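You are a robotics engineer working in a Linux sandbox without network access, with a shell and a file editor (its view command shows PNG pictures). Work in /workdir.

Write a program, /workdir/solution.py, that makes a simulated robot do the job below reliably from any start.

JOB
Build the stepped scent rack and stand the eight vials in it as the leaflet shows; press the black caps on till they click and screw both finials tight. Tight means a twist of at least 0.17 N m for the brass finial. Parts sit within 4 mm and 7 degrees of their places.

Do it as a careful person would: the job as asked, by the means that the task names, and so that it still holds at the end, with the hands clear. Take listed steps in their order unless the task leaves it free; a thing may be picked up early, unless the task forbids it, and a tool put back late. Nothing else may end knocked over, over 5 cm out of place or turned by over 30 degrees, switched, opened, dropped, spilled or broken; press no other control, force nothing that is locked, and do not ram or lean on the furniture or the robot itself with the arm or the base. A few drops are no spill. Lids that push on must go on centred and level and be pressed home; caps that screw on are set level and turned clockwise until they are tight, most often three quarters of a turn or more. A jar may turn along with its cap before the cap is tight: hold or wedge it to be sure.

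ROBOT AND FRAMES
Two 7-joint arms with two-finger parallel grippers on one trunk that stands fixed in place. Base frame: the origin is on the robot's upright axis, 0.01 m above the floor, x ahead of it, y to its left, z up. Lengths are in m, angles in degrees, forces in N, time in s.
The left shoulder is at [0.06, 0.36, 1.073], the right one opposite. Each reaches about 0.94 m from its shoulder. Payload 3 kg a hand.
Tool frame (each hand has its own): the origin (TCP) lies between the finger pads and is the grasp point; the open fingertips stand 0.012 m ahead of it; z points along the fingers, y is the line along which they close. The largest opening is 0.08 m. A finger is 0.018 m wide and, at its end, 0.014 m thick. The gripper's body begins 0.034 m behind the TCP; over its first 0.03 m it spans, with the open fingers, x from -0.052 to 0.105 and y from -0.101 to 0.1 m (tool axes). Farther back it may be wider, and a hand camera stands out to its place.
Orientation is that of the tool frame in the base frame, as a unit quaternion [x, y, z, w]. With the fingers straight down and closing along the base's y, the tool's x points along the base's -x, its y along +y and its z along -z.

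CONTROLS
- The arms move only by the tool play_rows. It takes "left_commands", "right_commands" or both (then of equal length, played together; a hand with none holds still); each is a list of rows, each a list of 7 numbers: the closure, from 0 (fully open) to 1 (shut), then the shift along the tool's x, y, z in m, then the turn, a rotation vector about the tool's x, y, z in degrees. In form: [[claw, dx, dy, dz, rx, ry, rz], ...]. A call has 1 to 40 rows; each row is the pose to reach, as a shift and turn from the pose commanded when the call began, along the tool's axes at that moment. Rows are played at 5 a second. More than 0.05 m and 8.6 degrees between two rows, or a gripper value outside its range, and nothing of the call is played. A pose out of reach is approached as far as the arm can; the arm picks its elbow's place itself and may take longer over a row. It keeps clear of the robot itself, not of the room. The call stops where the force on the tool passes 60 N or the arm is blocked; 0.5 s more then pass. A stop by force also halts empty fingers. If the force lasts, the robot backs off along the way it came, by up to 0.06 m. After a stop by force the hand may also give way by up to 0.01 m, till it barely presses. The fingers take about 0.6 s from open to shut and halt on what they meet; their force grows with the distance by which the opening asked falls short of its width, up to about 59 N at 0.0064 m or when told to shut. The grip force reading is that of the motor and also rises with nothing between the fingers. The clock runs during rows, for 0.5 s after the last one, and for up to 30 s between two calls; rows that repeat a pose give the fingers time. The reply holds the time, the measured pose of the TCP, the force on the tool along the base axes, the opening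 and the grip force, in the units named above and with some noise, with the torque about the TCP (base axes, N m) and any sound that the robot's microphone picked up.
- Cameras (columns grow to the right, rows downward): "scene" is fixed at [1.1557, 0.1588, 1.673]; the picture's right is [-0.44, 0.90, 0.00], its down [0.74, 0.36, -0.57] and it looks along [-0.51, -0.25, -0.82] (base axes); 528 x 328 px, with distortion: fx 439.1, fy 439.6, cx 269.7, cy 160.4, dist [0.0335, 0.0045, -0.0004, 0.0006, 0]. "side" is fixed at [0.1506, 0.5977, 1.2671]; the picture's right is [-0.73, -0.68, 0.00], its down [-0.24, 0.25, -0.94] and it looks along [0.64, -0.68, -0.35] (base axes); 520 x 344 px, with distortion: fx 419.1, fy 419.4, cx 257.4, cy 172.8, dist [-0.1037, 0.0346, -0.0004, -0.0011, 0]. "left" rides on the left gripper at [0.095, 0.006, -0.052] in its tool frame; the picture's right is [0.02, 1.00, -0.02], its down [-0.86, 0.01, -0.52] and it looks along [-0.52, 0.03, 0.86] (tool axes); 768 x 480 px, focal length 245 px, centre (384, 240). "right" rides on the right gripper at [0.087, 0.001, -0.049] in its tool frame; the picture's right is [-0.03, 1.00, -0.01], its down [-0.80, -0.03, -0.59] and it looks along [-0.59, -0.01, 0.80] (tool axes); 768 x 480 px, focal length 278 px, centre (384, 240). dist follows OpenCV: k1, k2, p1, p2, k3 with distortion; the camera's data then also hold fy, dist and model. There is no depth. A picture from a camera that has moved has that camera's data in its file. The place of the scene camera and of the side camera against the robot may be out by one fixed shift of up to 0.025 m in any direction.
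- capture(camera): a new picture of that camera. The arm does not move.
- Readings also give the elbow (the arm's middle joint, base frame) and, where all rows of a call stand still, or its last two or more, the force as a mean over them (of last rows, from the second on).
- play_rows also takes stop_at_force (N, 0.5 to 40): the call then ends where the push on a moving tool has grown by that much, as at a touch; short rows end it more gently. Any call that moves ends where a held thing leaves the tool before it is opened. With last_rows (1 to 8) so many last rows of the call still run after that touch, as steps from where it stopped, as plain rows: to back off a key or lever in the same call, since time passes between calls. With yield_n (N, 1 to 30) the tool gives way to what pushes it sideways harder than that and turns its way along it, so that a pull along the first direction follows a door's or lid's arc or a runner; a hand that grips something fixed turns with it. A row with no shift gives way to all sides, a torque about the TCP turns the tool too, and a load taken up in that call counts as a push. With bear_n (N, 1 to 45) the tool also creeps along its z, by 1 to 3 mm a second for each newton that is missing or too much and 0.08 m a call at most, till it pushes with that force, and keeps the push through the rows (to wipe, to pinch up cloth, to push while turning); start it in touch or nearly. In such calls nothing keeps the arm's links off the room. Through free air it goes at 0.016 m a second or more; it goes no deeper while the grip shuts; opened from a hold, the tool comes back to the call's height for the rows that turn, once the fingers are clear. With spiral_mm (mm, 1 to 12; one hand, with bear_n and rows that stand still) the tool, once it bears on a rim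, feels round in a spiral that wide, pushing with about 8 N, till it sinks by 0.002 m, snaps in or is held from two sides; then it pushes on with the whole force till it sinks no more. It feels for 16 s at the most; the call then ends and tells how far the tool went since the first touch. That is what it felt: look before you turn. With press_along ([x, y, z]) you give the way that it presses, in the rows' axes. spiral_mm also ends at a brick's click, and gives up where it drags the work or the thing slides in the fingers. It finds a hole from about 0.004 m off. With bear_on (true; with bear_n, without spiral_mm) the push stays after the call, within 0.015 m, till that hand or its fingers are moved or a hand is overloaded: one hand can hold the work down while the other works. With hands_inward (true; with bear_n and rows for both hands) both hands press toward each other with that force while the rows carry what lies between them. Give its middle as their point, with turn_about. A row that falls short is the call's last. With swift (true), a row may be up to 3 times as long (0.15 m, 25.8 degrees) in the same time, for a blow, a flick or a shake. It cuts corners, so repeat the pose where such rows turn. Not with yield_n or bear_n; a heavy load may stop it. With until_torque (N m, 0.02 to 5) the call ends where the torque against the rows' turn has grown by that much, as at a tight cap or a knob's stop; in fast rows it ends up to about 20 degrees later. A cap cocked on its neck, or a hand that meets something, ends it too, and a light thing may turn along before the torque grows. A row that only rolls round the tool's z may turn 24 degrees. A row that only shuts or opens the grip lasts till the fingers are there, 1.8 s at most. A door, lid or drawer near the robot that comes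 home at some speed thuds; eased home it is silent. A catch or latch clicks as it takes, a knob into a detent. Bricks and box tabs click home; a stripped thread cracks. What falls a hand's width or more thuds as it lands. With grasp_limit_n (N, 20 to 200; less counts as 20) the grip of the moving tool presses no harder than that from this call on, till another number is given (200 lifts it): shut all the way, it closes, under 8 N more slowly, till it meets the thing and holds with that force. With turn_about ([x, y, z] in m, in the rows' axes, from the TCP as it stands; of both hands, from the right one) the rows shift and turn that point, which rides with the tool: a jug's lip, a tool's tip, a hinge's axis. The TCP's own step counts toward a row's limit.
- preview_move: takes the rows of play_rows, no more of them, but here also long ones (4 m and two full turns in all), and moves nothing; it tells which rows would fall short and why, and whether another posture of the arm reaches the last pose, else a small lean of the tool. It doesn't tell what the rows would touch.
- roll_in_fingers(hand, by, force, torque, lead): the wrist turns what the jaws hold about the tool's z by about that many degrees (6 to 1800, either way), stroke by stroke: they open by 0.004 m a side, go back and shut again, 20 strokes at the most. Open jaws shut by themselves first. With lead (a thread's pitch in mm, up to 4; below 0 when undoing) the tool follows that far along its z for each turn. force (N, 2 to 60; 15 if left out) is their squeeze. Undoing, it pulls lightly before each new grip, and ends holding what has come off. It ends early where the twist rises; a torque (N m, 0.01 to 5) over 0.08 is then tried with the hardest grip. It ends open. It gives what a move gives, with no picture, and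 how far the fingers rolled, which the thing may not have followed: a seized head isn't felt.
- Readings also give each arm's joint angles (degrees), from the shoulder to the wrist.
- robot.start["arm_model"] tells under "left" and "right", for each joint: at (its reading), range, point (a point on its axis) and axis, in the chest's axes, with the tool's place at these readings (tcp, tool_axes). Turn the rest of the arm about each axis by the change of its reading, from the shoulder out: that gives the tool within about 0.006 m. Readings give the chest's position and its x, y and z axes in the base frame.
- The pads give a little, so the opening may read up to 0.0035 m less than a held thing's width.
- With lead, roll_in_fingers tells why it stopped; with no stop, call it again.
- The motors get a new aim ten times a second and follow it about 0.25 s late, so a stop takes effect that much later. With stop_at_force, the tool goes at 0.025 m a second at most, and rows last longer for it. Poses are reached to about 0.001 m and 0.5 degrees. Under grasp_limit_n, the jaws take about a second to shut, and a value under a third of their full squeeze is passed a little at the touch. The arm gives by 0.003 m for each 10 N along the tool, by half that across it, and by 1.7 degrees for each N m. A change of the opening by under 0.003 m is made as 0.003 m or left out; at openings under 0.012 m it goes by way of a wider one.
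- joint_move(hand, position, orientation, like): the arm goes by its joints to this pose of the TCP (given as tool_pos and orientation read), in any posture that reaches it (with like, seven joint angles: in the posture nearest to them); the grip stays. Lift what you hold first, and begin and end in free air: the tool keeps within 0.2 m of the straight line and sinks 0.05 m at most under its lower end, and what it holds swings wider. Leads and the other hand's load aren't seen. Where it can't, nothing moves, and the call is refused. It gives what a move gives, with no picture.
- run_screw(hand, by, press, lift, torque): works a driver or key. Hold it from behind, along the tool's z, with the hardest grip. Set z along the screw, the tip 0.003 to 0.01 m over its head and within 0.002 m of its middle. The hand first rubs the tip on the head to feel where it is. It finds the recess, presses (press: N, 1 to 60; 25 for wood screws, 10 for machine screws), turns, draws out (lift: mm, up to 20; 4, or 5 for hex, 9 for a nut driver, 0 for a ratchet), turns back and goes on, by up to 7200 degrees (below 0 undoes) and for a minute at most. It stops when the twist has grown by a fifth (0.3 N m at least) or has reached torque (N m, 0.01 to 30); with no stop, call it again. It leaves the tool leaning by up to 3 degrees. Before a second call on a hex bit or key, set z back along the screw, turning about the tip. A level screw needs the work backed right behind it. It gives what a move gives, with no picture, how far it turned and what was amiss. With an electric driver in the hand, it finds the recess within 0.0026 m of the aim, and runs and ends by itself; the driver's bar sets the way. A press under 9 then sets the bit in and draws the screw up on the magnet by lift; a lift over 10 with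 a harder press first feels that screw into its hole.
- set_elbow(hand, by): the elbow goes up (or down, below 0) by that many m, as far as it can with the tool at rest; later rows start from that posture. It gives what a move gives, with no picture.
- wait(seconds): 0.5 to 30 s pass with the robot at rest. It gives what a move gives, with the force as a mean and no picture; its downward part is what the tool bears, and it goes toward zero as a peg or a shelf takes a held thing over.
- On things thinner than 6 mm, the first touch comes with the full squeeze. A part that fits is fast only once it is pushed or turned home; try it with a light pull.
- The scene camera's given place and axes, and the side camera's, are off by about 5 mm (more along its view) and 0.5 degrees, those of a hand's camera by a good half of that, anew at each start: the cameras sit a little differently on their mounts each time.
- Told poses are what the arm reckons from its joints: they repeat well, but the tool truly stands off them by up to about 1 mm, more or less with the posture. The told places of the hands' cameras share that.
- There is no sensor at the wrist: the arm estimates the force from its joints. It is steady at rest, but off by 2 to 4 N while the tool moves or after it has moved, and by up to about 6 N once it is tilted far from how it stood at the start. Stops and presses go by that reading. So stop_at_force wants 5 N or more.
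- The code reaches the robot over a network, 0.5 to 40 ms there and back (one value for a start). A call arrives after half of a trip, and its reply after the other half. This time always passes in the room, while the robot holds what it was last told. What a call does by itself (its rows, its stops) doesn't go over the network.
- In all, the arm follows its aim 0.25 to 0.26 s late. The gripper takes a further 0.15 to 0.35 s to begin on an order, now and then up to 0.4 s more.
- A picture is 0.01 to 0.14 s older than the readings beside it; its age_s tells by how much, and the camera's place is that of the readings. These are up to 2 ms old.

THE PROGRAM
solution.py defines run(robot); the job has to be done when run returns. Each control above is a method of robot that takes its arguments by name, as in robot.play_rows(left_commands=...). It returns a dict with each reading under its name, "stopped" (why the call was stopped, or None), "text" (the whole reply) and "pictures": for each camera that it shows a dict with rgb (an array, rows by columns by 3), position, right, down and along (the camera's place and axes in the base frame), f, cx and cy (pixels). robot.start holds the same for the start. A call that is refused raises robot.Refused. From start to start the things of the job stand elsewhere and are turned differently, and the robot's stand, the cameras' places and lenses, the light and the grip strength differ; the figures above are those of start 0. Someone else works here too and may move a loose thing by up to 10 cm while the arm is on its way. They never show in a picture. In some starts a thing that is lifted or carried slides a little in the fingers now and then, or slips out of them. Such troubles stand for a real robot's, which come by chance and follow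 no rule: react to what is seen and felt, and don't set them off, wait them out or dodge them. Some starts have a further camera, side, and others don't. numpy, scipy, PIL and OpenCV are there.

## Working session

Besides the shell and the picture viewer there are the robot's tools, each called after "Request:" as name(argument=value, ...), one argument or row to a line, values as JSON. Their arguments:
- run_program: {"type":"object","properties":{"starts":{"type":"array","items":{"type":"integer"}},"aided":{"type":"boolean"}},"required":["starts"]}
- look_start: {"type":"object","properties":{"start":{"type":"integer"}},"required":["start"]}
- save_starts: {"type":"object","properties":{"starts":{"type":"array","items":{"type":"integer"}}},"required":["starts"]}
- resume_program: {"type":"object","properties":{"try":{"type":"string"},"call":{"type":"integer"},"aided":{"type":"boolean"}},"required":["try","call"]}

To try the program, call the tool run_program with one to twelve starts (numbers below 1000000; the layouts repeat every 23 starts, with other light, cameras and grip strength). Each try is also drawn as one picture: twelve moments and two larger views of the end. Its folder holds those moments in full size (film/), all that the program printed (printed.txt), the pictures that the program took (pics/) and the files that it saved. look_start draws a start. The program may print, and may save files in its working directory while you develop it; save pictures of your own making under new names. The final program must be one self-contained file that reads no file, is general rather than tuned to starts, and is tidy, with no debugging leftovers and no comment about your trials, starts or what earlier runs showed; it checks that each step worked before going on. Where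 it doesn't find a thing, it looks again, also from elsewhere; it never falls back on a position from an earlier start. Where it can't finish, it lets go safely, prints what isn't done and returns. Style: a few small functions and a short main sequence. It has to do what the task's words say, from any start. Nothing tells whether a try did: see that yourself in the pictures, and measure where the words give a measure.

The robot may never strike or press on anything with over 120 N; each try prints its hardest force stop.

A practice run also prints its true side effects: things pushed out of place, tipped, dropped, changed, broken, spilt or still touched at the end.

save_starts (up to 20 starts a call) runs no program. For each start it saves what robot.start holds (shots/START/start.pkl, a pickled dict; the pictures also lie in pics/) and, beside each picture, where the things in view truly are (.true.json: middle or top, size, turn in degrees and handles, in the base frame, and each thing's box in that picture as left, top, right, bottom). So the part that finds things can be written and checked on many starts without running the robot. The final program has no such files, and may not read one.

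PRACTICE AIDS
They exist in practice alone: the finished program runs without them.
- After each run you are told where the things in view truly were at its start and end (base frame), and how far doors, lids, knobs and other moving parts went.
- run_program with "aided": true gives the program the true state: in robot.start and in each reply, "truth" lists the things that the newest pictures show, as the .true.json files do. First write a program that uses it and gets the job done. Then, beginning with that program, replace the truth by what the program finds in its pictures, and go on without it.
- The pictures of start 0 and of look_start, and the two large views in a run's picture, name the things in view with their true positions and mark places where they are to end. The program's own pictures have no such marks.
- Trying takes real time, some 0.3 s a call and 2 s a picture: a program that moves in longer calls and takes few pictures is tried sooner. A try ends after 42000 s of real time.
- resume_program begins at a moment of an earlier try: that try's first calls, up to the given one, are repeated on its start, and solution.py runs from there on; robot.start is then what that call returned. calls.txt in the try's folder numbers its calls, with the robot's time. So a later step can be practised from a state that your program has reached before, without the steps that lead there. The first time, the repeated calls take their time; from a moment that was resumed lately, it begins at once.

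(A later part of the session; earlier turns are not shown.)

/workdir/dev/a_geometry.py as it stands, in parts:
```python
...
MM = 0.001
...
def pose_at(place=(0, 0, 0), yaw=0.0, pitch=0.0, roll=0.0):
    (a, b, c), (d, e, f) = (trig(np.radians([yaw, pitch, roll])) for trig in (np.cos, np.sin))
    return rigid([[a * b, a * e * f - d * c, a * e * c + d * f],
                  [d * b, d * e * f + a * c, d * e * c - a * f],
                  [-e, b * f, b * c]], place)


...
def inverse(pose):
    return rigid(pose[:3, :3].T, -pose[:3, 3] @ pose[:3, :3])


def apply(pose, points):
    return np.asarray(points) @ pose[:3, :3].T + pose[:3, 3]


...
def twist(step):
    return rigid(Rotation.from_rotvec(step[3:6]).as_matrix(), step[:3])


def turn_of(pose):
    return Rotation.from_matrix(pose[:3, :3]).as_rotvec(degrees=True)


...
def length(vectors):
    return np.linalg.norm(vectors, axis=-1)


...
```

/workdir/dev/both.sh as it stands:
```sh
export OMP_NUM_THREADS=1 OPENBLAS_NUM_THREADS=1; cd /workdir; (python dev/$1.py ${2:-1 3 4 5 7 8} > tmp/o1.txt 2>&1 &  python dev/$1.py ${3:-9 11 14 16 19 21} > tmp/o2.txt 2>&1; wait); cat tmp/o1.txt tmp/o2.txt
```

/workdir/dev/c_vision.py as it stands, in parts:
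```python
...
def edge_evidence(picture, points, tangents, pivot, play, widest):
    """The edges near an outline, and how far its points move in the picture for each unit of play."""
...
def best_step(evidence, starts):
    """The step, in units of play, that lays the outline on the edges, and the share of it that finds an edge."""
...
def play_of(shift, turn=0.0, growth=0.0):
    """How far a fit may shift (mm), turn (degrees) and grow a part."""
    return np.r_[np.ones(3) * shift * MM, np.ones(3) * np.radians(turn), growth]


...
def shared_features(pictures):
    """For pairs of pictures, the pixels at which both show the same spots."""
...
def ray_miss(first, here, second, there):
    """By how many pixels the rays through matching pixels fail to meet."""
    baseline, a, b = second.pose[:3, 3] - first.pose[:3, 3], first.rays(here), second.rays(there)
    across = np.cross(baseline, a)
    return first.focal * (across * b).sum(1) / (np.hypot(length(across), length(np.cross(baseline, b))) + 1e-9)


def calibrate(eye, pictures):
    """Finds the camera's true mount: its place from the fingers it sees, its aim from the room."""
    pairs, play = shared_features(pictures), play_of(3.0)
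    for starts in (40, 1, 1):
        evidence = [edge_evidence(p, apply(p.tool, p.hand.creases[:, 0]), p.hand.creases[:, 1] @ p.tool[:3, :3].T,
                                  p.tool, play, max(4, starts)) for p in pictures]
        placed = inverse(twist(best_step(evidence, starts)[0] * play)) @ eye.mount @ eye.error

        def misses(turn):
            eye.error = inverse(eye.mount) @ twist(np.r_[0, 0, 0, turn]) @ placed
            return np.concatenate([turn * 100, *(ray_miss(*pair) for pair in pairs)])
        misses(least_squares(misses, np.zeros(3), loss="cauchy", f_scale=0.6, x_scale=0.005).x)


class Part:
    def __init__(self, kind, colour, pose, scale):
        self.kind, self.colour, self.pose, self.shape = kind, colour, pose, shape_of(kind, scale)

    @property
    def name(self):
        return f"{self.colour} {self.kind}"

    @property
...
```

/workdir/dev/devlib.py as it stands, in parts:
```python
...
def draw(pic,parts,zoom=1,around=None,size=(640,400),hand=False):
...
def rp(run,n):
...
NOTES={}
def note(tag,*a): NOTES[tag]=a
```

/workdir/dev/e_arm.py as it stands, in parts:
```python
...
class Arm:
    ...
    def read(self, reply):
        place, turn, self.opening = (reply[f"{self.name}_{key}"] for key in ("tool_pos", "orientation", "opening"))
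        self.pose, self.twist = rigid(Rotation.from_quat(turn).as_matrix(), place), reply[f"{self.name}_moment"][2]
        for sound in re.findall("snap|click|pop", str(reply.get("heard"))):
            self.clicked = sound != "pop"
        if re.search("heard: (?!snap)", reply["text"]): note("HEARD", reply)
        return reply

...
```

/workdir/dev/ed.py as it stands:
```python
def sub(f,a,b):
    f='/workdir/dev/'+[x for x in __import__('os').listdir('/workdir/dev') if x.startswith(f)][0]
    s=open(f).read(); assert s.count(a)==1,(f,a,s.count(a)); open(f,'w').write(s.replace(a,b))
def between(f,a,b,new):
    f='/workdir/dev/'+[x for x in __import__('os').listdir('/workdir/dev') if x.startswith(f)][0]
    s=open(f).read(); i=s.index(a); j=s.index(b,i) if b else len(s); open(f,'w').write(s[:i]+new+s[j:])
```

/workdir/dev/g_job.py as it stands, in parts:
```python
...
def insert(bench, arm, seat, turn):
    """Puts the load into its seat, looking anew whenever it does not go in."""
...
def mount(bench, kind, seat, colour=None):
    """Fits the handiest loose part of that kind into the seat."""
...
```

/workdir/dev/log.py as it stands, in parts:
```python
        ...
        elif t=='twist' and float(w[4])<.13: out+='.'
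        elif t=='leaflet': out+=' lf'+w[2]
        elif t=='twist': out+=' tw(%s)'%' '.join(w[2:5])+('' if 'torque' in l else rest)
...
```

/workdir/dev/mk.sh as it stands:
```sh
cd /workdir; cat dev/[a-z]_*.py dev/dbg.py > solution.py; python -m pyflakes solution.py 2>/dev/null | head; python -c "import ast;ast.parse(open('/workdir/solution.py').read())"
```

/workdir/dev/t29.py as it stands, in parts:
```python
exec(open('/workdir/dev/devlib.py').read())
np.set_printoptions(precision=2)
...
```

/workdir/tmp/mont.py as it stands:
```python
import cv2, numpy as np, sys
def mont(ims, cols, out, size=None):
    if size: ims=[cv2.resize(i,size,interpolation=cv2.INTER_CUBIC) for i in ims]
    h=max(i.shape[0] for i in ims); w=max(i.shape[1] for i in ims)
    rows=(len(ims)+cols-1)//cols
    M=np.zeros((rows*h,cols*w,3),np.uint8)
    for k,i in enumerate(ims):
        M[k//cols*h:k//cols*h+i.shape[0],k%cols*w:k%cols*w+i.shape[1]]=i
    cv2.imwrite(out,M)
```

```bash
cd /workdir; cat > dev/t26.py <<'E'
exec(open('/workdir/dev/devlib.py').read())
np.set_printoptions(precision=2)
P=[rp('021_start5',n) for n in range(9,14)]; e=P[0].eye
for p in P: p.eye=e
ims=[]; pairs=shared_features(P); print([len(p[1]) for p in pairs],[p.d['open'] for p in P])
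def cal(eye,pictures,seq,pl):
    play=play_of(pl); eye.error=np.eye(4)
    for starts in seq:
        evidence = [edge_evidence(p, apply(p.tool, p.hand.creases[:, 0]), p.hand.creases[:, 1] @ p.tool[:3, :3].T,p.tool, play, max(4, starts)) for p in pictures]
        st,sup=best_step(evidence, starts)
        placed = inverse(twist(st * play)) @ eye.mount @ eye.error
        def misses(turn):
            eye.error = inverse(eye.mount) @ twist(np.r_[0, 0, 0, turn]) @ placed
            return np.concatenate([turn * 100, *(ray_miss(*pair) for pair in pairs)])
        m=misses(least_squares(misses, np.zeros(3), loss="cauchy", f_scale=0.6, x_scale=0.005).x)
        print(starts,'%.2f'%sup,eye.error[:3,3]/MM,turn_of(eye.error),'%.2f'%np.median(abs(m)))
    for s in (-1,1): ims.append(draw(P[1],[],3,apply(P[1].tool,(0,s*.05,0)),(300,300),hand=True))
cal(e,P,(40,1,1),3); cal(e,P,(150,150,1,1),3.5)
mont(ims,4,'/workdir/tmp/v1.png')
E
python dev/t26.py
```

```text
[58, 72, 10, 21, 25, 4, 68, 18, 14, 12] [0.0801, 0.0801, 0.0801, 0.0801, 0.0801]
40 0.51 [-4.78 -3.52  0.98] [-0.11  0.92 -0.11] 0.56
1 0.56 [-5.27 -3.53  1.15] [-0.11  1.   -0.15] 0.57
1 0.56 [-5.33 -3.52  1.17] [-0.1   1.01 -0.16] 0.57
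150 0.51 [-4.79 -3.52  0.98] [-0.11  0.92 -0.11] 0.56
150 0.66 [-1.11 -2.25  5.21] [-0.01  0.32  0.22] 0.22
1 0.72 [-0.73 -2.38  5.09] [-0.04  0.26  0.26] 0.23
1 0.72 [-0.67 -2.39  5.09] [-0.05  0.25  0.27] 0.23
```

View /workdir/tmp/v1.png

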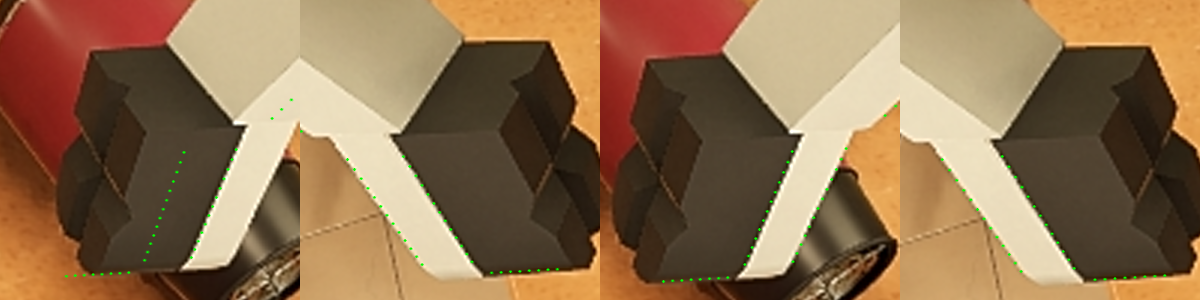

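```bash
cd /workdir; python - <<'E'
import sys; sys.path.insert(0,'dev')
from ed import *
between('c_','def calibrate(','class Part:','''def calibrate(eye, pictures):
    """Finds the camera's true mount: its place from the fingers it sees, its aim from the room."""
    pairs, play, results = shared_features(pictures), play_of(4.0), []
    for depth in (0, -6 * MM, 6 * MM):
        eye.error = pose_at(depth * Z)
        for starts in (80, 80, 1, 1):
            evidence = [edge_evidence(p, apply(p.tool, p.hand.creases[:, 0]), p.hand.creases[:, 1] @ p.tool[:3, :3].T,
                                      p.tool, play, max(4, starts // 2)) for p in pictures]
            step, support = best_step(evidence, starts)
            placed = inverse(twist(step * play)) @ eye.mount @ eye.error

            def misses(turn):
                eye.error = inverse(eye.mount) @ twist(np.r_[0, 0, 0, turn]) @ placed
                return np.concatenate([turn * 100, *(ray_miss(*pair) for pair in pairs)])
            left = misses(least_squares(misses, np.zeros(3), loss="cauchy", f_scale=0.6, x_scale=0.005).x)
        results.append((support - 0.3 * np.median(abs(left)), eye.error))
    eye.error = max(results, key=first_of)[1]
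    note("calibrated", *(round(r[0], 2) for r in results))


''')
sub('log',"""        elif t=='leaflet'""","""        elif t=='calibrated': out+=' cal%.2f'%max(map(float,w[2:])) if max(map(float,w[2:]))<.62 else ''
        elif t=='leaflet'""")
E
cat > dev/t29.py <<'E'
exec(open('/workdir/dev/devlib.py').read())
rng=np.random.default_rng(1); _sf=shared_features
for run in sys.argv[1:]:
    for ns in (range(4,9),range(9,14)):
        P=[rp(run,n) for n in ns]; e=P[0].eye
        for p in P: p.eye=e
        pairs=_sf(P); shared_features=lambda P:pairs
        t=time.time(); calibrate(e,P); t=time.time()-t; true=e.mount@e.error; line='%s %.0fs %s'%(run,t,np.array(NOTES['calibrated']))
        for k in range(5):
            e.mount=true@twist(rng.normal(size=7)*play_of((3,3,4),.3))
            for p in P: p.told=p.tool@e.mount
            calibrate(e,P); line+=' %.1f'%(length((inverse(true)@e.mount@e.error)[:3,3])/MM)
        print(line)
E
bash dev/both.sh t29 "021_start5 021_start16 021_start9 021_start3" "019_start2 019_start6 019_start12 019_start19"; bash dev/mk.sh
```

```text
021_start5 1s [0.71 0.71 0.71] 0.0 0.0 0.0 0.0 0.0
021_start5 1s [0.66 0.66 0.66] 0.0 0.0 0.0 0.0 0.0
021_start16 1s [0.68 0.68 0.68] 0.0 0.0 0.0 0.0 0.0
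021_start16 1s [0.7 0.7 0.7] 0.0 0.0 0.0 0.0 0.0
021_start9 1s [0.71 0.71 0.71] 0.0 0.0 0.0 0.0 0.0
021_start9 1s [0.69 0.69 0.69] 0.0 0.0 0.0 0.0 0.0
021_start3 1s [0.72 0.72 0.72] 0.0 0.0 0.0 0.0 0.0
021_start3 1s [0.74 0.74 0.74] 0.0 0.0 0.0 0.0 0.0
019_start2 1s [0.68 0.68 0.68] 0.0 0.0 0.0 0.0 0.0
019_start2 1s [0.73 0.73 0.73] 0.0 0.0 0.0 0.0 0.0
019_start6 1s [0.69 0.69 0.69] 0.0 0.0 0.0 0.0 0.0
019_start6 1s [0.75 0.76 0.76] 0.0 0.0 0.0 0.0 0.0
019_start12 1s [0.77 0.77 0.77] 0.0 0.0 0.0 0.0 0.0
019_start12 1s [0.71 0.71 0.71] 0.0 0.0 0.0 0.0 0.0
019_start19 1s [0.72 0.72 0.73] 0.0 0.0 0.0 0.0 0.0
019_start19 1s [0.72 0.72 0.72] 0.0 0.0 0.0 0.0 0.1
```

Request:
run_program(
  starts=[5,9,16,0],
)

```text
start 5: the program ran to its end; ended at 1340 s after 713 calls; force stops 0; side effects: none; picture: runs/023_start5/film.png
truly, at the start (base frame, m): stepped side middle [0.835, 0.139, 0.886], turned 97.0 degrees; stepped side middle [0.819, 0.163, 0.886], turned 95.0 degrees; three well rail middle [0.929, -0.231, 0.85], turned -80.0 degrees; red essence vial middle [0.78, 0.252, 0.861], turned 4.0 degrees; green essence vial middle [0.709, 0.18, 0.861], turned 9.0 degrees; teal essence vial middle [0.706, 0.304, 0.861], turned 31.0 degrees; three well rail middle [0.787, -0.269, 0.85], turned 101.0 degrees; orange essence vial middle [0.842, 0.325, 0.861], turned 49.0 degrees; yellow essence vial middle [0.746, 0.27, 0.861], turned 68.0 degrees; blue essence vial middle [0.806, 0.277, 0.861], turned 40.0 degrees; two well rail middle [0.857, -0.243, 0.85], turned -85.0 degrees; pink essence vial middle [0.892, 0.243, 0.861], turned 20.0 degrees; purple essence vial middle [0.692, 0.246, 0.861], turned 178.0 degrees; black pin cap middle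 [0.684, 0.084, 0.836], turned 148.0 degrees; black pin cap middle [0.731, 0.075, 0.844], turned 164.0 degrees; black pin cap middle [0.701, -0.07, 0.836], turned 164.0 degrees
truly, at the end (base frame, m): stepped side middle [0.845, 0.074, 0.892], turned -83.0 degrees; stepped side middle [0.865, -0.091, 0.892], turned -83.0 degrees; three well rail middle [0.855, -0.008, 0.901], turned -83.0 degrees; red essence vial middle [0.812, 0.032, 0.896], turned 8.0 degrees; green essence vial middle [0.818, -0.013, 0.896], turned 16.0 degrees; teal essence vial middle [0.823, -0.057, 0.896], turned 26.0 degrees; three well rail middle [0.818, -0.013, 0.875], turned 97.0 degrees; orange essence vial middle [0.85, 0.036, 0.922], turned 56.0 degrees; yellow essence vial middle [0.855, -0.008, 0.922], turned 75.0 degrees; blue essence vial middle [0.86, -0.053, 0.922], turned 12.0 degrees; two well rail middle [0.892, -0.004, 0.927], turned -83.0 degrees; pink essence vial middle [0.889, 0.022, 0.948], turned -33.0 degrees; purple essence vial middle [0.895, -0.029, 0.948], turned 170.0 degrees; black pin cap middle [0.845, 0.074, 0.915], turned 109.0 degrees; black pin cap middle [0.808, 0.07, 0.889], turned -173.0 degrees; black pin cap middle [0.828, -0.095, 0.889], turned 171.0 degrees
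                                                                                                                                                                                                                                                                                                                                                                                                                                                                                                                                                                                                                                                                                                                                                                                                                                                                                                                                                                                                                                                                                                                                                                                                                                                                                                                                                                                                                                                                                                                                                                                                                                                                                                                                                                                                                                                                                                                                                                                                                                                                                                                                                                                                                                                                                                                                                                                                                                                                                                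                                                                                                end

start 9: the program ran to its end; ended at 1507 s after 742 calls; force stops 0; side effects: none; picture: runs/023_start9/film.png
truly, at the start (base frame, m): stepped side middle [0.72, -0.127, 0.886], turned 90.0 degrees; stepped side middle [0.711, -0.101, 0.886], turned 95.0 degrees; three well rail middle [0.702, -0.502, 0.848], turned -85.0 degrees; red essence vial middle [0.823, -0.044, 0.838], turned 90.0 degrees; green essence vial middle [0.596, 0.033, 0.859], turned 153.0 degrees; blue essence vial middle [0.755, -0.035, 0.859], turned 60.0 degrees; three well rail middle [0.587, -0.539, 0.845], turned -79.0 degrees; yellow essence vial middle [0.6, -0.05, 0.859], turned 10.0 degrees; pink essence vial middle [0.606, -0.01, 0.859], turned -12.0 degrees; teal essence vial middle [0.696, 0.0, 0.859], turned -85.0 degrees; two well rail middle [0.768, -0.525, 0.848], turned 91.0 degrees; purple essence vial middle [0.658, -0.054, 0.859], turned -95.0 degrees; orange essence vial middle [0.762, 0.05, 0.859], turned 97.0 degrees; black pin cap middle [0.584, -0.145, 0.842], turned 180.0 degrees; black pin cap middle [0.603, -0.319, 0.842], turned -90.0 degrees; black pin cap middle [0.626, -0.161, 0.842], turned -81.0 degrees
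truly, at the end (base frame, m): stepped side middle [0.725, -0.194, 0.891], turned -90.0 degrees; stepped side middle [0.727, -0.366, 0.891], turned -90.0 degrees; three well rail middle [0.688, -0.281, 0.874], turned -89.0 degrees; red essence vial middle [0.824, -0.044, 0.838], turned 90.0 degrees; green essence vial middle [0.689, -0.281, 0.896], turned 138.0 degrees; blue essence vial middle [0.689, -0.326, 0.896], turned 31.0 degrees; three well rail middle [0.727, -0.28, 0.901], turned -89.0 degrees; yellow essence vial middle [0.726, -0.234, 0.923], turned -4.0 degrees; pink essence vial middle [0.727, -0.28, 0.923], turned -26.0 degrees; teal essence vial middle [0.728, -0.326, 0.923], turned -114.0 degrees; two well rail middle [0.764, -0.28, 0.927], turned 91.0 degrees; purple essence vial middle [0.763, -0.253, 0.949], turned -110.0 degrees; orange essence vial middle [0.764, -0.306, 0.949], turned 83.0 degrees; black pin cap middle [0.727, -0.366, 0.915], turned -180.0 degrees; black pin cap middle [0.687, -0.194, 0.888], turned -108.0 degrees; black pin cap middle [0.725, -0.194, 0.915], turned -171.0 degrees
                                                                                                                                                                                                                                                                                                                                                                                                                                                                                                                                                                                                                                                                                                                                                                                                                                                                                                                                                                                                                                                                                                                                                                                                                                                                                                         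                                                                                                                                                                                                                                                                                                                                                                                                                                                                                                                                                                                                                                                                                                                                                                                                                                                                                                                                                                                                                                                                                                                                                                                                                                                                                       end

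start 16: the program ran to its end; ended at 2308 s after 1190 calls; force stops 0; side effects: none; picture: runs/023_start16/film.png
truly, at the start (base frame, m): stepped side middle [0.823, 0.097, 0.877], turned 90.0 degrees; stepped side middle [0.815, 0.175, 0.877], turned 95.0 degrees; three well rail middle [0.819, -0.298, 0.838], turned 82.0 degrees; red essence vial middle [0.688, 0.24, 0.85], turned 92.0 degrees; green essence vial middle [0.677, 0.273, 0.85], turned 1.0 degrees; orange essence vial middle [0.86, 0.217, 0.85], turned 47.0 degrees; three well rail middle [0.713, -0.351, 0.833], turned 105.0 degrees; pink essence vial middle [0.811, 0.229, 0.85], turned 67.0 degrees; yellow essence vial middle [0.806, 0.265, 0.85], turned 53.0 degrees; teal essence vial middle [0.75, 0.212, 0.85], turned 54.0 degrees; two well rail middle [0.886, -0.29, 0.838], turned 90.0 degrees; purple essence vial middle [0.844, 0.273, 0.85], turned -63.0 degrees; blue essence vial middle [0.697, 0.188, 0.85], turned -47.0 degrees; black pin cap middle [0.675, 0.144, 0.832], turned -114.0 degrees; black pin cap middle [0.657, 0.082, 0.824], turned 76.0 degrees; black pin cap middle [0.667, 0.001, 0.824], turned 8.0 degrees
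truly, at the end (base frame, m): stepped side middle [0.849, -0.117, 0.883], turned -86.0 degrees; stepped side middle [0.836, 0.059, 0.883], turned -86.0 degrees; three well rail middle [0.804, -0.032, 0.865], turned 94.0 degrees; red essence vial middle [0.8, 0.015, 0.887], turned 96.0 degrees; green essence vial middle [0.803, -0.031, 0.887], turned 20.0 degrees; orange essence vial middle [0.808, -0.079, 0.887], turned 67.0 degrees; three well rail middle [0.843, -0.028, 0.892], turned 94.0 degrees; pink essence vial middle [0.839, 0.019, 0.915], turned 101.0 degrees; yellow essence vial middle [0.843, -0.028, 0.915], turned 87.0 degrees; teal essence vial middle [0.846, -0.075, 0.915], turned 16.0 degrees; two well rail middle [0.881, -0.026, 0.92], turned 94.0 degrees; purple essence vial middle [0.88, 0.002, 0.942], turned -74.0 degrees; blue essence vial middle [0.884, -0.053, 0.942], turned -58.0 degrees; black pin cap middle [0.797, 0.056, 0.879], turned -120.0 degrees; black pin cap middle [0.81, -0.119, 0.879], turned 87.0 degrees; black pin cap middle [0.849, -0.117, 0.907], turned 21.0 degrees
                                                                                                                                                                                                                                                                                                                                                                                                                                                                                                                                                                                                                                                                                                                                                                                                                                                                                                                                                                                                                                                                                                                                                                                                                                                                                                                         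                                                                                                                                                                                                                                                                                                                                                                                                                                                                                                                                                                                                                                                                                                                                                                                                                                                                                                                                                                                                                                                                                                                                                                                                                                                                       end

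start 0: the program ran to its end; ended at 1307 s after 658 calls; force stops 0; side effects: none; picture: runs/023_start0/film.png
truly, at the start (base frame, m): stepped side middle [0.776, 0.078, 0.871], turned 96.0 degrees; stepped side middle [0.77, 0.129, 0.871], turned 96.0 degrees; three well rail middle [0.84, -0.324, 0.832], turned 94.0 degrees; red essence vial middle [0.627, 0.212, 0.844], turned -22.0 degrees; teal essence vial middle [0.82, 0.229, 0.844], turned 35.0 degrees; pink essence vial middle [0.726, 0.234, 0.844], turned 70.0 degrees; three well rail middle [0.665, -0.41, 0.822], turned -83.0 degrees; green essence vial middle [0.834, 0.166, 0.844], turned -101.0 degrees; purple essence vial middle [0.679, 0.225, 0.844], turned -112.0 degrees; yellow essence vial middle [0.771, 0.177, 0.844], turned 162.0 degrees; two well rail middle [0.765, -0.379, 0.831], turned 101.0 degrees; orange essence vial middle [0.633, 0.104, 0.844], turned 163.0 degrees; blue essence vial middle [0.628, 0.166, 0.844], turned -63.0 degrees; black pin cap middle [0.681, 0.034, 0.826], turned -66.0 degrees; black pin cap middle [0.669, 0.103, 0.826], turned 158.0 degrees; black pin cap middle [0.71, -0.249, 0.826], turned 172.0 degrees
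truly, at the end (base frame, m): stepped side middle [0.787, 0.01, 0.877], turned -84.0 degrees; stepped side middle [0.807, -0.167, 0.877], turned -84.0 degrees; three well rail middle [0.758, -0.083, 0.859], turned 96.0 degrees; red essence vial middle [0.627, 0.213, 0.844], turned -22.0 degrees; teal essence vial middle [0.82, 0.23, 0.844], turned 35.0 degrees; pink essence vial middle [0.726, 0.235, 0.844], turned 70.0 degrees; three well rail middle [0.798, -0.078, 0.886], turned -84.0 degrees; green essence vial middle [0.822, 0.048, 0.837], turned -154.0 degrees; purple essence vial middle [0.798, -0.078, 0.909], turned -166.0 degrees; yellow essence vial middle [0.803, -0.126, 0.909], turned 139.0 degrees; two well rail middle [0.837, -0.074, 0.914], turned 97.0 degrees; orange essence vial middle [0.833, -0.047, 0.937], turned 154.0 degrees; blue essence vial middle [0.839, -0.101, 0.937], turned -73.0 degrees; black pin cap middle [0.767, -0.171, 0.873], turned -46.0 degrees; black pin cap middle [0.807, -0.167, 0.901], turned 180.0 degrees; black pin cap middle [0.787, 0.01, 0.901], turned 103.0 degrees
                                                                                                                                                                                                                                                                                                                                                                                                                                                                                                                                                                                                                                                                                                                                                                                                                                                                                                                                                                                                                                                                                                                                                                                                                                                                                                                  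                                                                                                                                                                                                                                                                                                                                                                                                                                                                                                                                                                                                                                                                                                                                                                                                                                                                                                                                                                                                                                                                                                                                                                                                                                                                              end
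```

```bash
cd /workdir; python dev/log.py 023
```

```text
### 023_start0 found(maple three well rail 0.75 [664.4 -409.9 822.6] yaw 6.9 tilt 16) lf0.39|S35/14 left RELAY 14[w10/20 -174/0>6/0]|S71/22 left 8[w10/20 -174/12>6/12] OFF@86/25([-1. -0.2 -3.1] [0. 0.1 -0.2]) OFF@87/25([-0.8 -0.2 -3.1] [0. 0.2 -0.3])|R92/27 OFF@105/30([-0.2 -0.1 -3.7] [0.1 -0.1 -0.]) OFF@106/30([-0. 0.1 -3.6] [0.1 0. -0.])|R111/32|C129/37 p30|C146/40 OFF@159/43([-1. -0.2 -4.] [-0.1 0.1 -0.]) p30|C164/43 p30|C182/46 p30|R199/49|F217/54 stroke@235/59(right 19 81 25). tw(2595.0 2 0.54)|F323/61 stroke@342/66(left 17 37 40). tw(2535.0 6 0.36)|V|V|V left RELAY 9[w23/33 -15/0>-24/0]|V|V OFF@541/93([-13.3 121.5 -27.8] [0.9 0.1 3.7] left hand out of reach, approached as far as the arm can: row 6 (row 6: joint 1 at its end (1 is) TROUBLE@541/93(green vial: the arm falls short) OFF@543/93([-8.4 124.2 -7.3] [0.8 0.1 3.3] left hand out of reach, approached as far as the arm can: row 1 (row 1: joint 1 at its end (1 is a) HEARD@544/93(heard: thud) OFF@544/93([-9.3 124. -8.] [0.8 -0. 3.3] heard: thud) OFF@545/93([-3.2 124.9 17.7] [0.8 -0. 3.3] left hand out of reach, approached as far as the arm can: row 1 (row 1: joint 1 at its end (1 is a) found(green vial 0.67 [820.8 47.8 838.1] yaw -88.5 tilt 67) TROUBLE@567/103(green vial: no hand can get at it) left RELAY 87[w23/29 -77/37>-174/0] set(0.65 d[1.5 0.6 -1.2] r[-4.3 0.4 0.]) sought@595/115(0.64 d[1.5 0.6 -1.2] r[-4.3 0.3 0.3]) h1:16.7 h2:15.7 h3:15.9 h4:16.4 TROUBLE@605/115(green vial: the fingers do not get round it) TROUBLE@630/125(green vial: no hand can get at it) TROUBLE@654/135(green vial: no hand can get at it)
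Not done: green vial: no hand can get at it. That step and those after it are left undone.

### 023_start16 found(maple three well rail 0.64 [712.9 -351. 834.] yaw 15.4 tilt 15) found(oak side 0.59 [822.8 96.5 878.4] yaw -179.8 tilt 0) found(oak side 0.61 [814.8 173.4 878.5] yaw -175.3 tilt 0) found(brass finial 0.60 [691.8 -118.8 838.5] yaw -55.2 tilt 0) found(brass finial 0.59 [710.2 -192.5 838.5] yaw -42.0 tilt 0) lf0.56|S35/14 left RELAY 14[w10/20 0/0>-175/0] slid@47/17(0.72 d[2.6 -0.1 2.9] r[0. -2. -0.1])|S71/22 left RELAY 14[w10/20 5/0>-175/0] LOST@96/27(0.0 [-0.1 -0.4 -0.] stopped in row 3 (left hand): the held thing left the tool; the commanded pose is now the measured one) TROUBLE@96/27(oak side: it slipped out of the fingers) found(brass finial 0.51 [691.2 -118.7 838.] yaw -23.6 tilt 0) left 10[w10/20 6/25>5/25] LOST@130/39(0.0 [-0.2 -0.5 0.1] stopped in row 3 (left hand): the held thing left the tool; the commanded pose is now the measured one) TROUBLE@130/39(oak side: it slipped out of the fingers) left 14[w10/20 5/32>5/32] slid@167/52(0.64 d[1.6 -0.1 -0.9] r[-0. 1.8 0.2]) h1:12.4 h2:12.3 h3:12.3 h4:12.3 h5:12.1 h6:12. h7:10.8 h8:11.9 h9:12.2 h10:2.6|R195/54|R214/59|C236/66 OFF@248/69([-0.6 0.1 -4.2] [0.1 -0.4 -0.2]) OFF@252/69([-3. -0.2 -0.] [-0. -1.1 -0.] heard: snap | touch) p40|C254/69 OFF@270/72([-2.8 -1.3 0.3] [-0. -1.2 0.1] touch) TROUBLE@272/72(black cap: it does not click) held(0.07 d[0. -0.2 0.2] r[-0. 0. -0.]) slid@276/73(0.77 d[0.4 -0. -3.3] r[-0.2 1.5 0.]) found(black cap 0.57 [772.4 -245.3 833.] yaw 120.1 tilt 65) p40|C322/86 OFF@323/86([0.5 0.9 8.7] [0.5 -1.1 0.3]) TROUBLE@323/86(black cap: the arm falls short) found(black cap 0.59 [773.5 -246. 833.3] yaw -103.4 tilt 0) found(brass finial 0.54 [709.2 -192.6 838.] yaw 17.0 tilt 0) found(brass finial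 0.50 [691.3 -118.7 837.5] yaw -26.0 tilt 0) TROUBLE@365/99(black cap: it does not click) held(0.32 d[0.1 0.5 1.] r[0. -0. 0.]) slid@368/100(0.88 d[-1.2 -0.4 -2.2] r[0.1 3.5 -0.]) right 7[w16/25 -15/12>5/12] p30|C415/113 right 8[w16/25 62/25>35/25] OFF@432/116([-3.1 0.5 1.4] [-0.1 -1.4 0.] touch) TROUBLE@432/116(black cap: it does not click) held(0.41 d[0. -0.5 -0.4] r[-0. 0. -0.]) slid@435/117(0.74 d[-1.3 -0.3 -4.2] r[-0.2 0.2 -0.]) found(brass finial 0.51 [692. -118.9 837.7] yaw 9.3 tilt 0) right 9[w16/25 76/25>4/25] OFF@481/130([-1.9 2.4 0.9] [-0.2 -1.3 -0.3] touch) TROUBLE@482/130(black cap: it does not click) held(0.40 d[-0. -0.4 0.2] r[0. 0. -0.]) slid@485/131(0.58 d[9.3 -0.6 -7.2] r[-1. 13.5 0.1]) OFF@486/131([-6.1 -1.6 -5.9] [1.1 2.8 0.1]) OFF@487/131([-6.2 -1.2 -6.1] [1.2 2.7 -0.1]) right 9[w16/25 90/25>19/25] OFF@530/144([-2.8 1.1 1.3] [-0. -1.7 -0.2] touch) TROUBLE@531/144(black cap: it does not click) held(0.39 d[-0.1 -0.3 -0.4] r[-0. 0. -0.]) slid@534/145(0.75 d[-0.5 -0.1 -4.2] r[-0.7 -1.4 -0.]) found(brass finial 0.56 [711.9 -191.4 837.4] yaw -18.6 tilt 0) right 14[w16/21 105/25>49/25] h1:12.5 h2:12.9 h3:5.4 OFF@585/158([-3. -0.1 1.4] [-0.1 -1.2 -0.3] touch) TROUBLE@586/158(black cap: it does not click) right 13[w16/25 75/25>34/25] p30 OFF@635/172([-3.2 -0. -0.8] [0.3 -1.2 -0.1]) OFF@636/172([-2.7 0.3 -1.5] [0.3 -1.2 -0.1])|R636/172 right 19[w30/41 -0/33>4/32] OFF@648/175([-2.8 0.8 -2.3] [-0.1 -0.5 -0.2]) OFF@649/175([-2.8 0.8 -2.3] [-0. -0.3 -0.2]) mouth(0.52 d[-2.3 -1.7 0.] r[0. 0. 0.]) placed(0.74 d[2. 1.1 -0.1] r[-0.1 0.1 -0.9])|F654/177 right 7[w24/34 24/25>19/25] stroke@672/182(right 14 64 40).. tw(367.5 10 0.13). tw(772.5 9 0.14).. tw(1125.0 13 0.17)........ tw(2580.0 8 0.29) tw(2610.0 1 0.23)|F858/184 left 7[w24/34 -34/25>-25/25] stroke@877/189(left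 13 27 40)... tw(2587.5 4 0.15) tw(2617.5 4 0.25) tw(2647.5 1 0.21)|V right 8[w23/33 30/25>19/25] OFF@1040/194([-1.7 0.3 -2.5] [0.1 -0.3 0.])|V left 13[w12/21 -15/32>-26/32]|V left RELAY 11[w23/33 -15/0>-25/0] OFF@1092/207([-0.7 -0.1 -3.5] [-0.3 0. -0.2]) OFF@1093/207([-0.7 -0.2 -3.5] [-0.2 0.1 -0.2])|V left 8[w23/33 -45/25>-10/25]|V set(0.63 d[0.6 0.5 -0.3] r[0. 0. -0.]) sought@1121/216(0.63 d[0.6 0.5 -0.3] r[0. 0. 0.])|V left 8[w23/33 -15/25>4/25] held(0.44 d[0.1 0.1 0.2] r[0.2 0.1 0.]) slid@1145/222(0.73 d[2. 0.2 2.8] r[0.2 -1.2 -0.])|V|V DONE@1190/234()

### 023_start5 lf0.44|S35/14 left RELAY 32[w9/12 5/6>-83/6] slid@46/17(0.69 d[3.1 0.2 2.8] r[-0.1 -9.9 0.2]) OFF@47/17([-1.3 -0.2 -2.8] [-0.2 0.1 0.1]) right 8[w9/19 97/25>7/25] set(0.77 d[-0.1 -2.9 -6.5] r[0.1 0.5 -0.2]) right 8[w9/19 97/25>7/25] OFF@67/22([-1.2 -0.1 -3.2] [0.1 0.1 0.1]) OFF@68/22([-1. -0.1 -3.2] [0. 0.2 -0.])|S73/24 left RELAY 17[w9/19 -173/0>7/0] left 7[w9/19 7/25>7/25]|R108/32|R127/37 right 7[w21/31 10/25>7/25]|C145/42 p30|C162/45 p30|C180/48 p20|C197/51 OFF@199/51([2.5 -0.6 1.5] [-0. 0.1 0.1]) p20|R214/54 right RELAY 23[w29/38 5/7>7/6] right 16[w29/38 7/40>7/40] OFF@241/60([-2.3 0.5 -2.4] [-0. -0.3 -0.1]) OFF@242/60([-2.3 0.5 -2.4] [-0. -0.3 -0.1])|F247/62 right 11[w23/32 15/32>22/32] stroke@265/67(right 12 59 48). tw(982.5 11 0.17) tw(1560.0 11 0.13) tw(2220.0 11 0.16) tw(2632.5 11 0.42)|F408/69 left 7[w23/32 0/25>-23/25] stroke@427/74(left 14 30 48) tw(2182.5 5 0.19) tw(2625.0 7 0.46)|V right 12[w22/31 30/32>22/32]|V left 12[w22/31 30/32>-23/32]|V left RELAY 13[w22/31 0/0>-23/0] slid@598/89(0.80 d[0.8 -0. -2.] r[0.5 -1. 0.])|V left 9[w22/27 -15/25>-8/25]|V|V left 9[w11/20 -15/25>-23/25]|V OFF@688/112([-1.8 0.2 -2.8] [0.2 0.1 0.])|V DONE@713/119()

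### 023_start9 found(maple three well rail 0.77 [587.5 -538.8 844.6] yaw 10.9 tilt 16) found(red vial 0.62 [822.4 -43.7 837.9] yaw 0.7 tilt 87) found(brass finial 0.53 [560.4 -407.1 839.1] yaw -7.1 tilt 89) lf0.58|S35/14 right 8[w60/70 -85/0>91/0]|S54/19|R73/24|R91/29|C109/34 OFF@126/37([-3.2 -1. -0.] [0. -1.1 -0.] touch) TROUBLE@126/37(black cap: it does not click) held(0.14 d[-0. 0.7 -0.2] r[-0. 0. -0.]) slid@129/38(0.89 d[-0.5 0.1 -2.5] r[0.1 0.9 -0.]) COLOURS@157/48(0.6101754291474283 ['red', 'orange', 'yellow', 'green', 'teal', 'blue', 'purple', 'pink']) p40|C177/51 p30|C194/54 p20|C210/57 p40|R228/60 OFF@229/60([-1.1 1.6 2.3] [-0.1 -0.6 0.1]) OFF@231/61([-1.8 1.3 2.8] [-0.2 -0.6 0.1]) OFF@233/62([-2.2 0.7 2.2] [-0.1 -0.5 0.2]) OFF@234/62([-3.4 0.9 0.7] [0. -0.7 0.2] touch) h1:0. mouth(0.40 d[-0.2 0.2 -0.2] r[0. 0. 0.]) OFF@243/63([-0.2 0.2 -3.1] [-0. -0. -0.1]) mouth(0.48 d[-0.5 -0.2 -0.6] r[0. 0. -0.])|F248/65 stroke@266/70(right 26 143 0). tw(2325.0 25 0.33)|F331/72 right RELAY 20[w24/33 -6/41>16/48] OFF@336/74([-10.5 -17.5 -10.8] [-0.1 1.6 0.] right hand out of reach, approached as far as the arm can: row 2 (row 2: joint 6 at its end (1 i) TROUBLE@336/74(brass finial: the arm falls short) OFF@337/74([-5.3 -17.9 -17.7] [-0.2 1.7 0.1]) COLOURS@360/84(0.5942980793438694 ['red', 'orange', 'yellow', 'green', 'teal', 'blue', 'purple', 'pink']) right RELAY 24[w24/33 -5/48>1/40] set(0.67 d[-0. -0.2 0.] r[2.9 -2.2 0.]) stroke@394/92(right 26 151 0).. tw(2317.5 5 0.4)|V|V set(0.66 d[0.4 0.6 -0.4] r[0. 0. 0.])|V|V|V|V|V placed(0.65 d[1.6 0.1 -0.9] r[0. 0. 15.1])|V left RELAY 50[w23/28 -0/27>-179/20] set(0.56 d[-0.7 0.2 0.4] r[-0.3 1.3 -0.]) sought@598/131(0.60 d[1.6 0.2 0.1] r[1.4 3.6 44.7]) left RELAY 47[w23/28 1/24>-179/20] set(0.60 d[-2.3 -0. 0.4] r[-1.9 -1.8 0.]) sought@602/133(0.61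 d[-2.4 -0. 0.4] r[0.3 -3. -107.8]) left RELAY 47[w23/28 0/26>-179/20] set(0.57 d[-0.7 0.3 0.4] r[-0.3 0.2 0.]) sought@606/135(0.57 d[-0.6 0.3 0.4] r[0. 0.2 85.1]) TROUBLE@606/135(red vial: it is not seen) found(red vial 0.56 [823.2 -44.3 837.9] yaw 3.8 tilt 87) right RELAY 52[w23/28 -0/27>-179/20] set(0.53 d[-0.7 0.5 0.7] r[0.7 0.6 0.]) sought@638/147(0.55 d[2. 0.4 0.2] r[1.8 3.5 -54.2]) TROUBLE@638/147(red vial: it is not seen) found(red vial 0.63 [823.6 -44. 837.5] yaw 0.4 tilt 89) right RELAY 57[w23/28 0/26>-179/20] set(0.55 d[-0.8 0.1 0.7] r[-0.4 -0.6 0.]) sought@670/159(0.57 d[2. 0. 0.4] r[0.2 2.5 0.]) TROUBLE@670/159(red vial: it is not seen) OFF@686/164([2.7 -0.2 1.8] [-0.2 0.5 0.1]) OFF@688/165([0.8 3.1 1.2] [-0.5 0. -0.2]) OFF@690/166([2.9 -0. 1.4] [-0.2 0.1 0.]) OFF@692/167([-0.3 -2.8 1.6] [0.5 -0.1 0.4]) OFF@694/168([-3.6 -1.1 0.3] [0.1 -0.2 0.3]) found(red vial 0.56 [822.9 -44. 838.4] yaw 0.2 tilt 88) right RELAY 61[w23/28 -0/27>-179/20] set(0.55 d[-0.2 0.1 -0.4] r[-0.5 0.5 -0.]) sought@701/171(0.55 d[2.7 0. -0.8] r[-1. 3.5 -30.8]) TROUBLE@701/171(red vial: it is not seen) found(red vial 0.66 [823.3 -44.3 837.7] yaw 0.2 tilt 87) left RELAY 67[w23/28 -1/27>-179/25] set(0.59 d[1.1 0.4 0.3] r[-0. 3.1 -0.]) sought@731/183(0.60 d[0.9 0.4 0.4] r[1.1 2.8 46.7]) right RELAY 53[w23/28 0/20>-179/25] set(0.56 d[0.9 -0.1 0.] r[0.9 0.6 -0.]) sought@738/185(0.57 d[0.9 -0.1 -0.] r[0.7 0.8 -27.1]) TROUBLE@738/185(red vial: it is not seen)
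Not done: red vial: it is not seen. That step and those after it are left undone.
```

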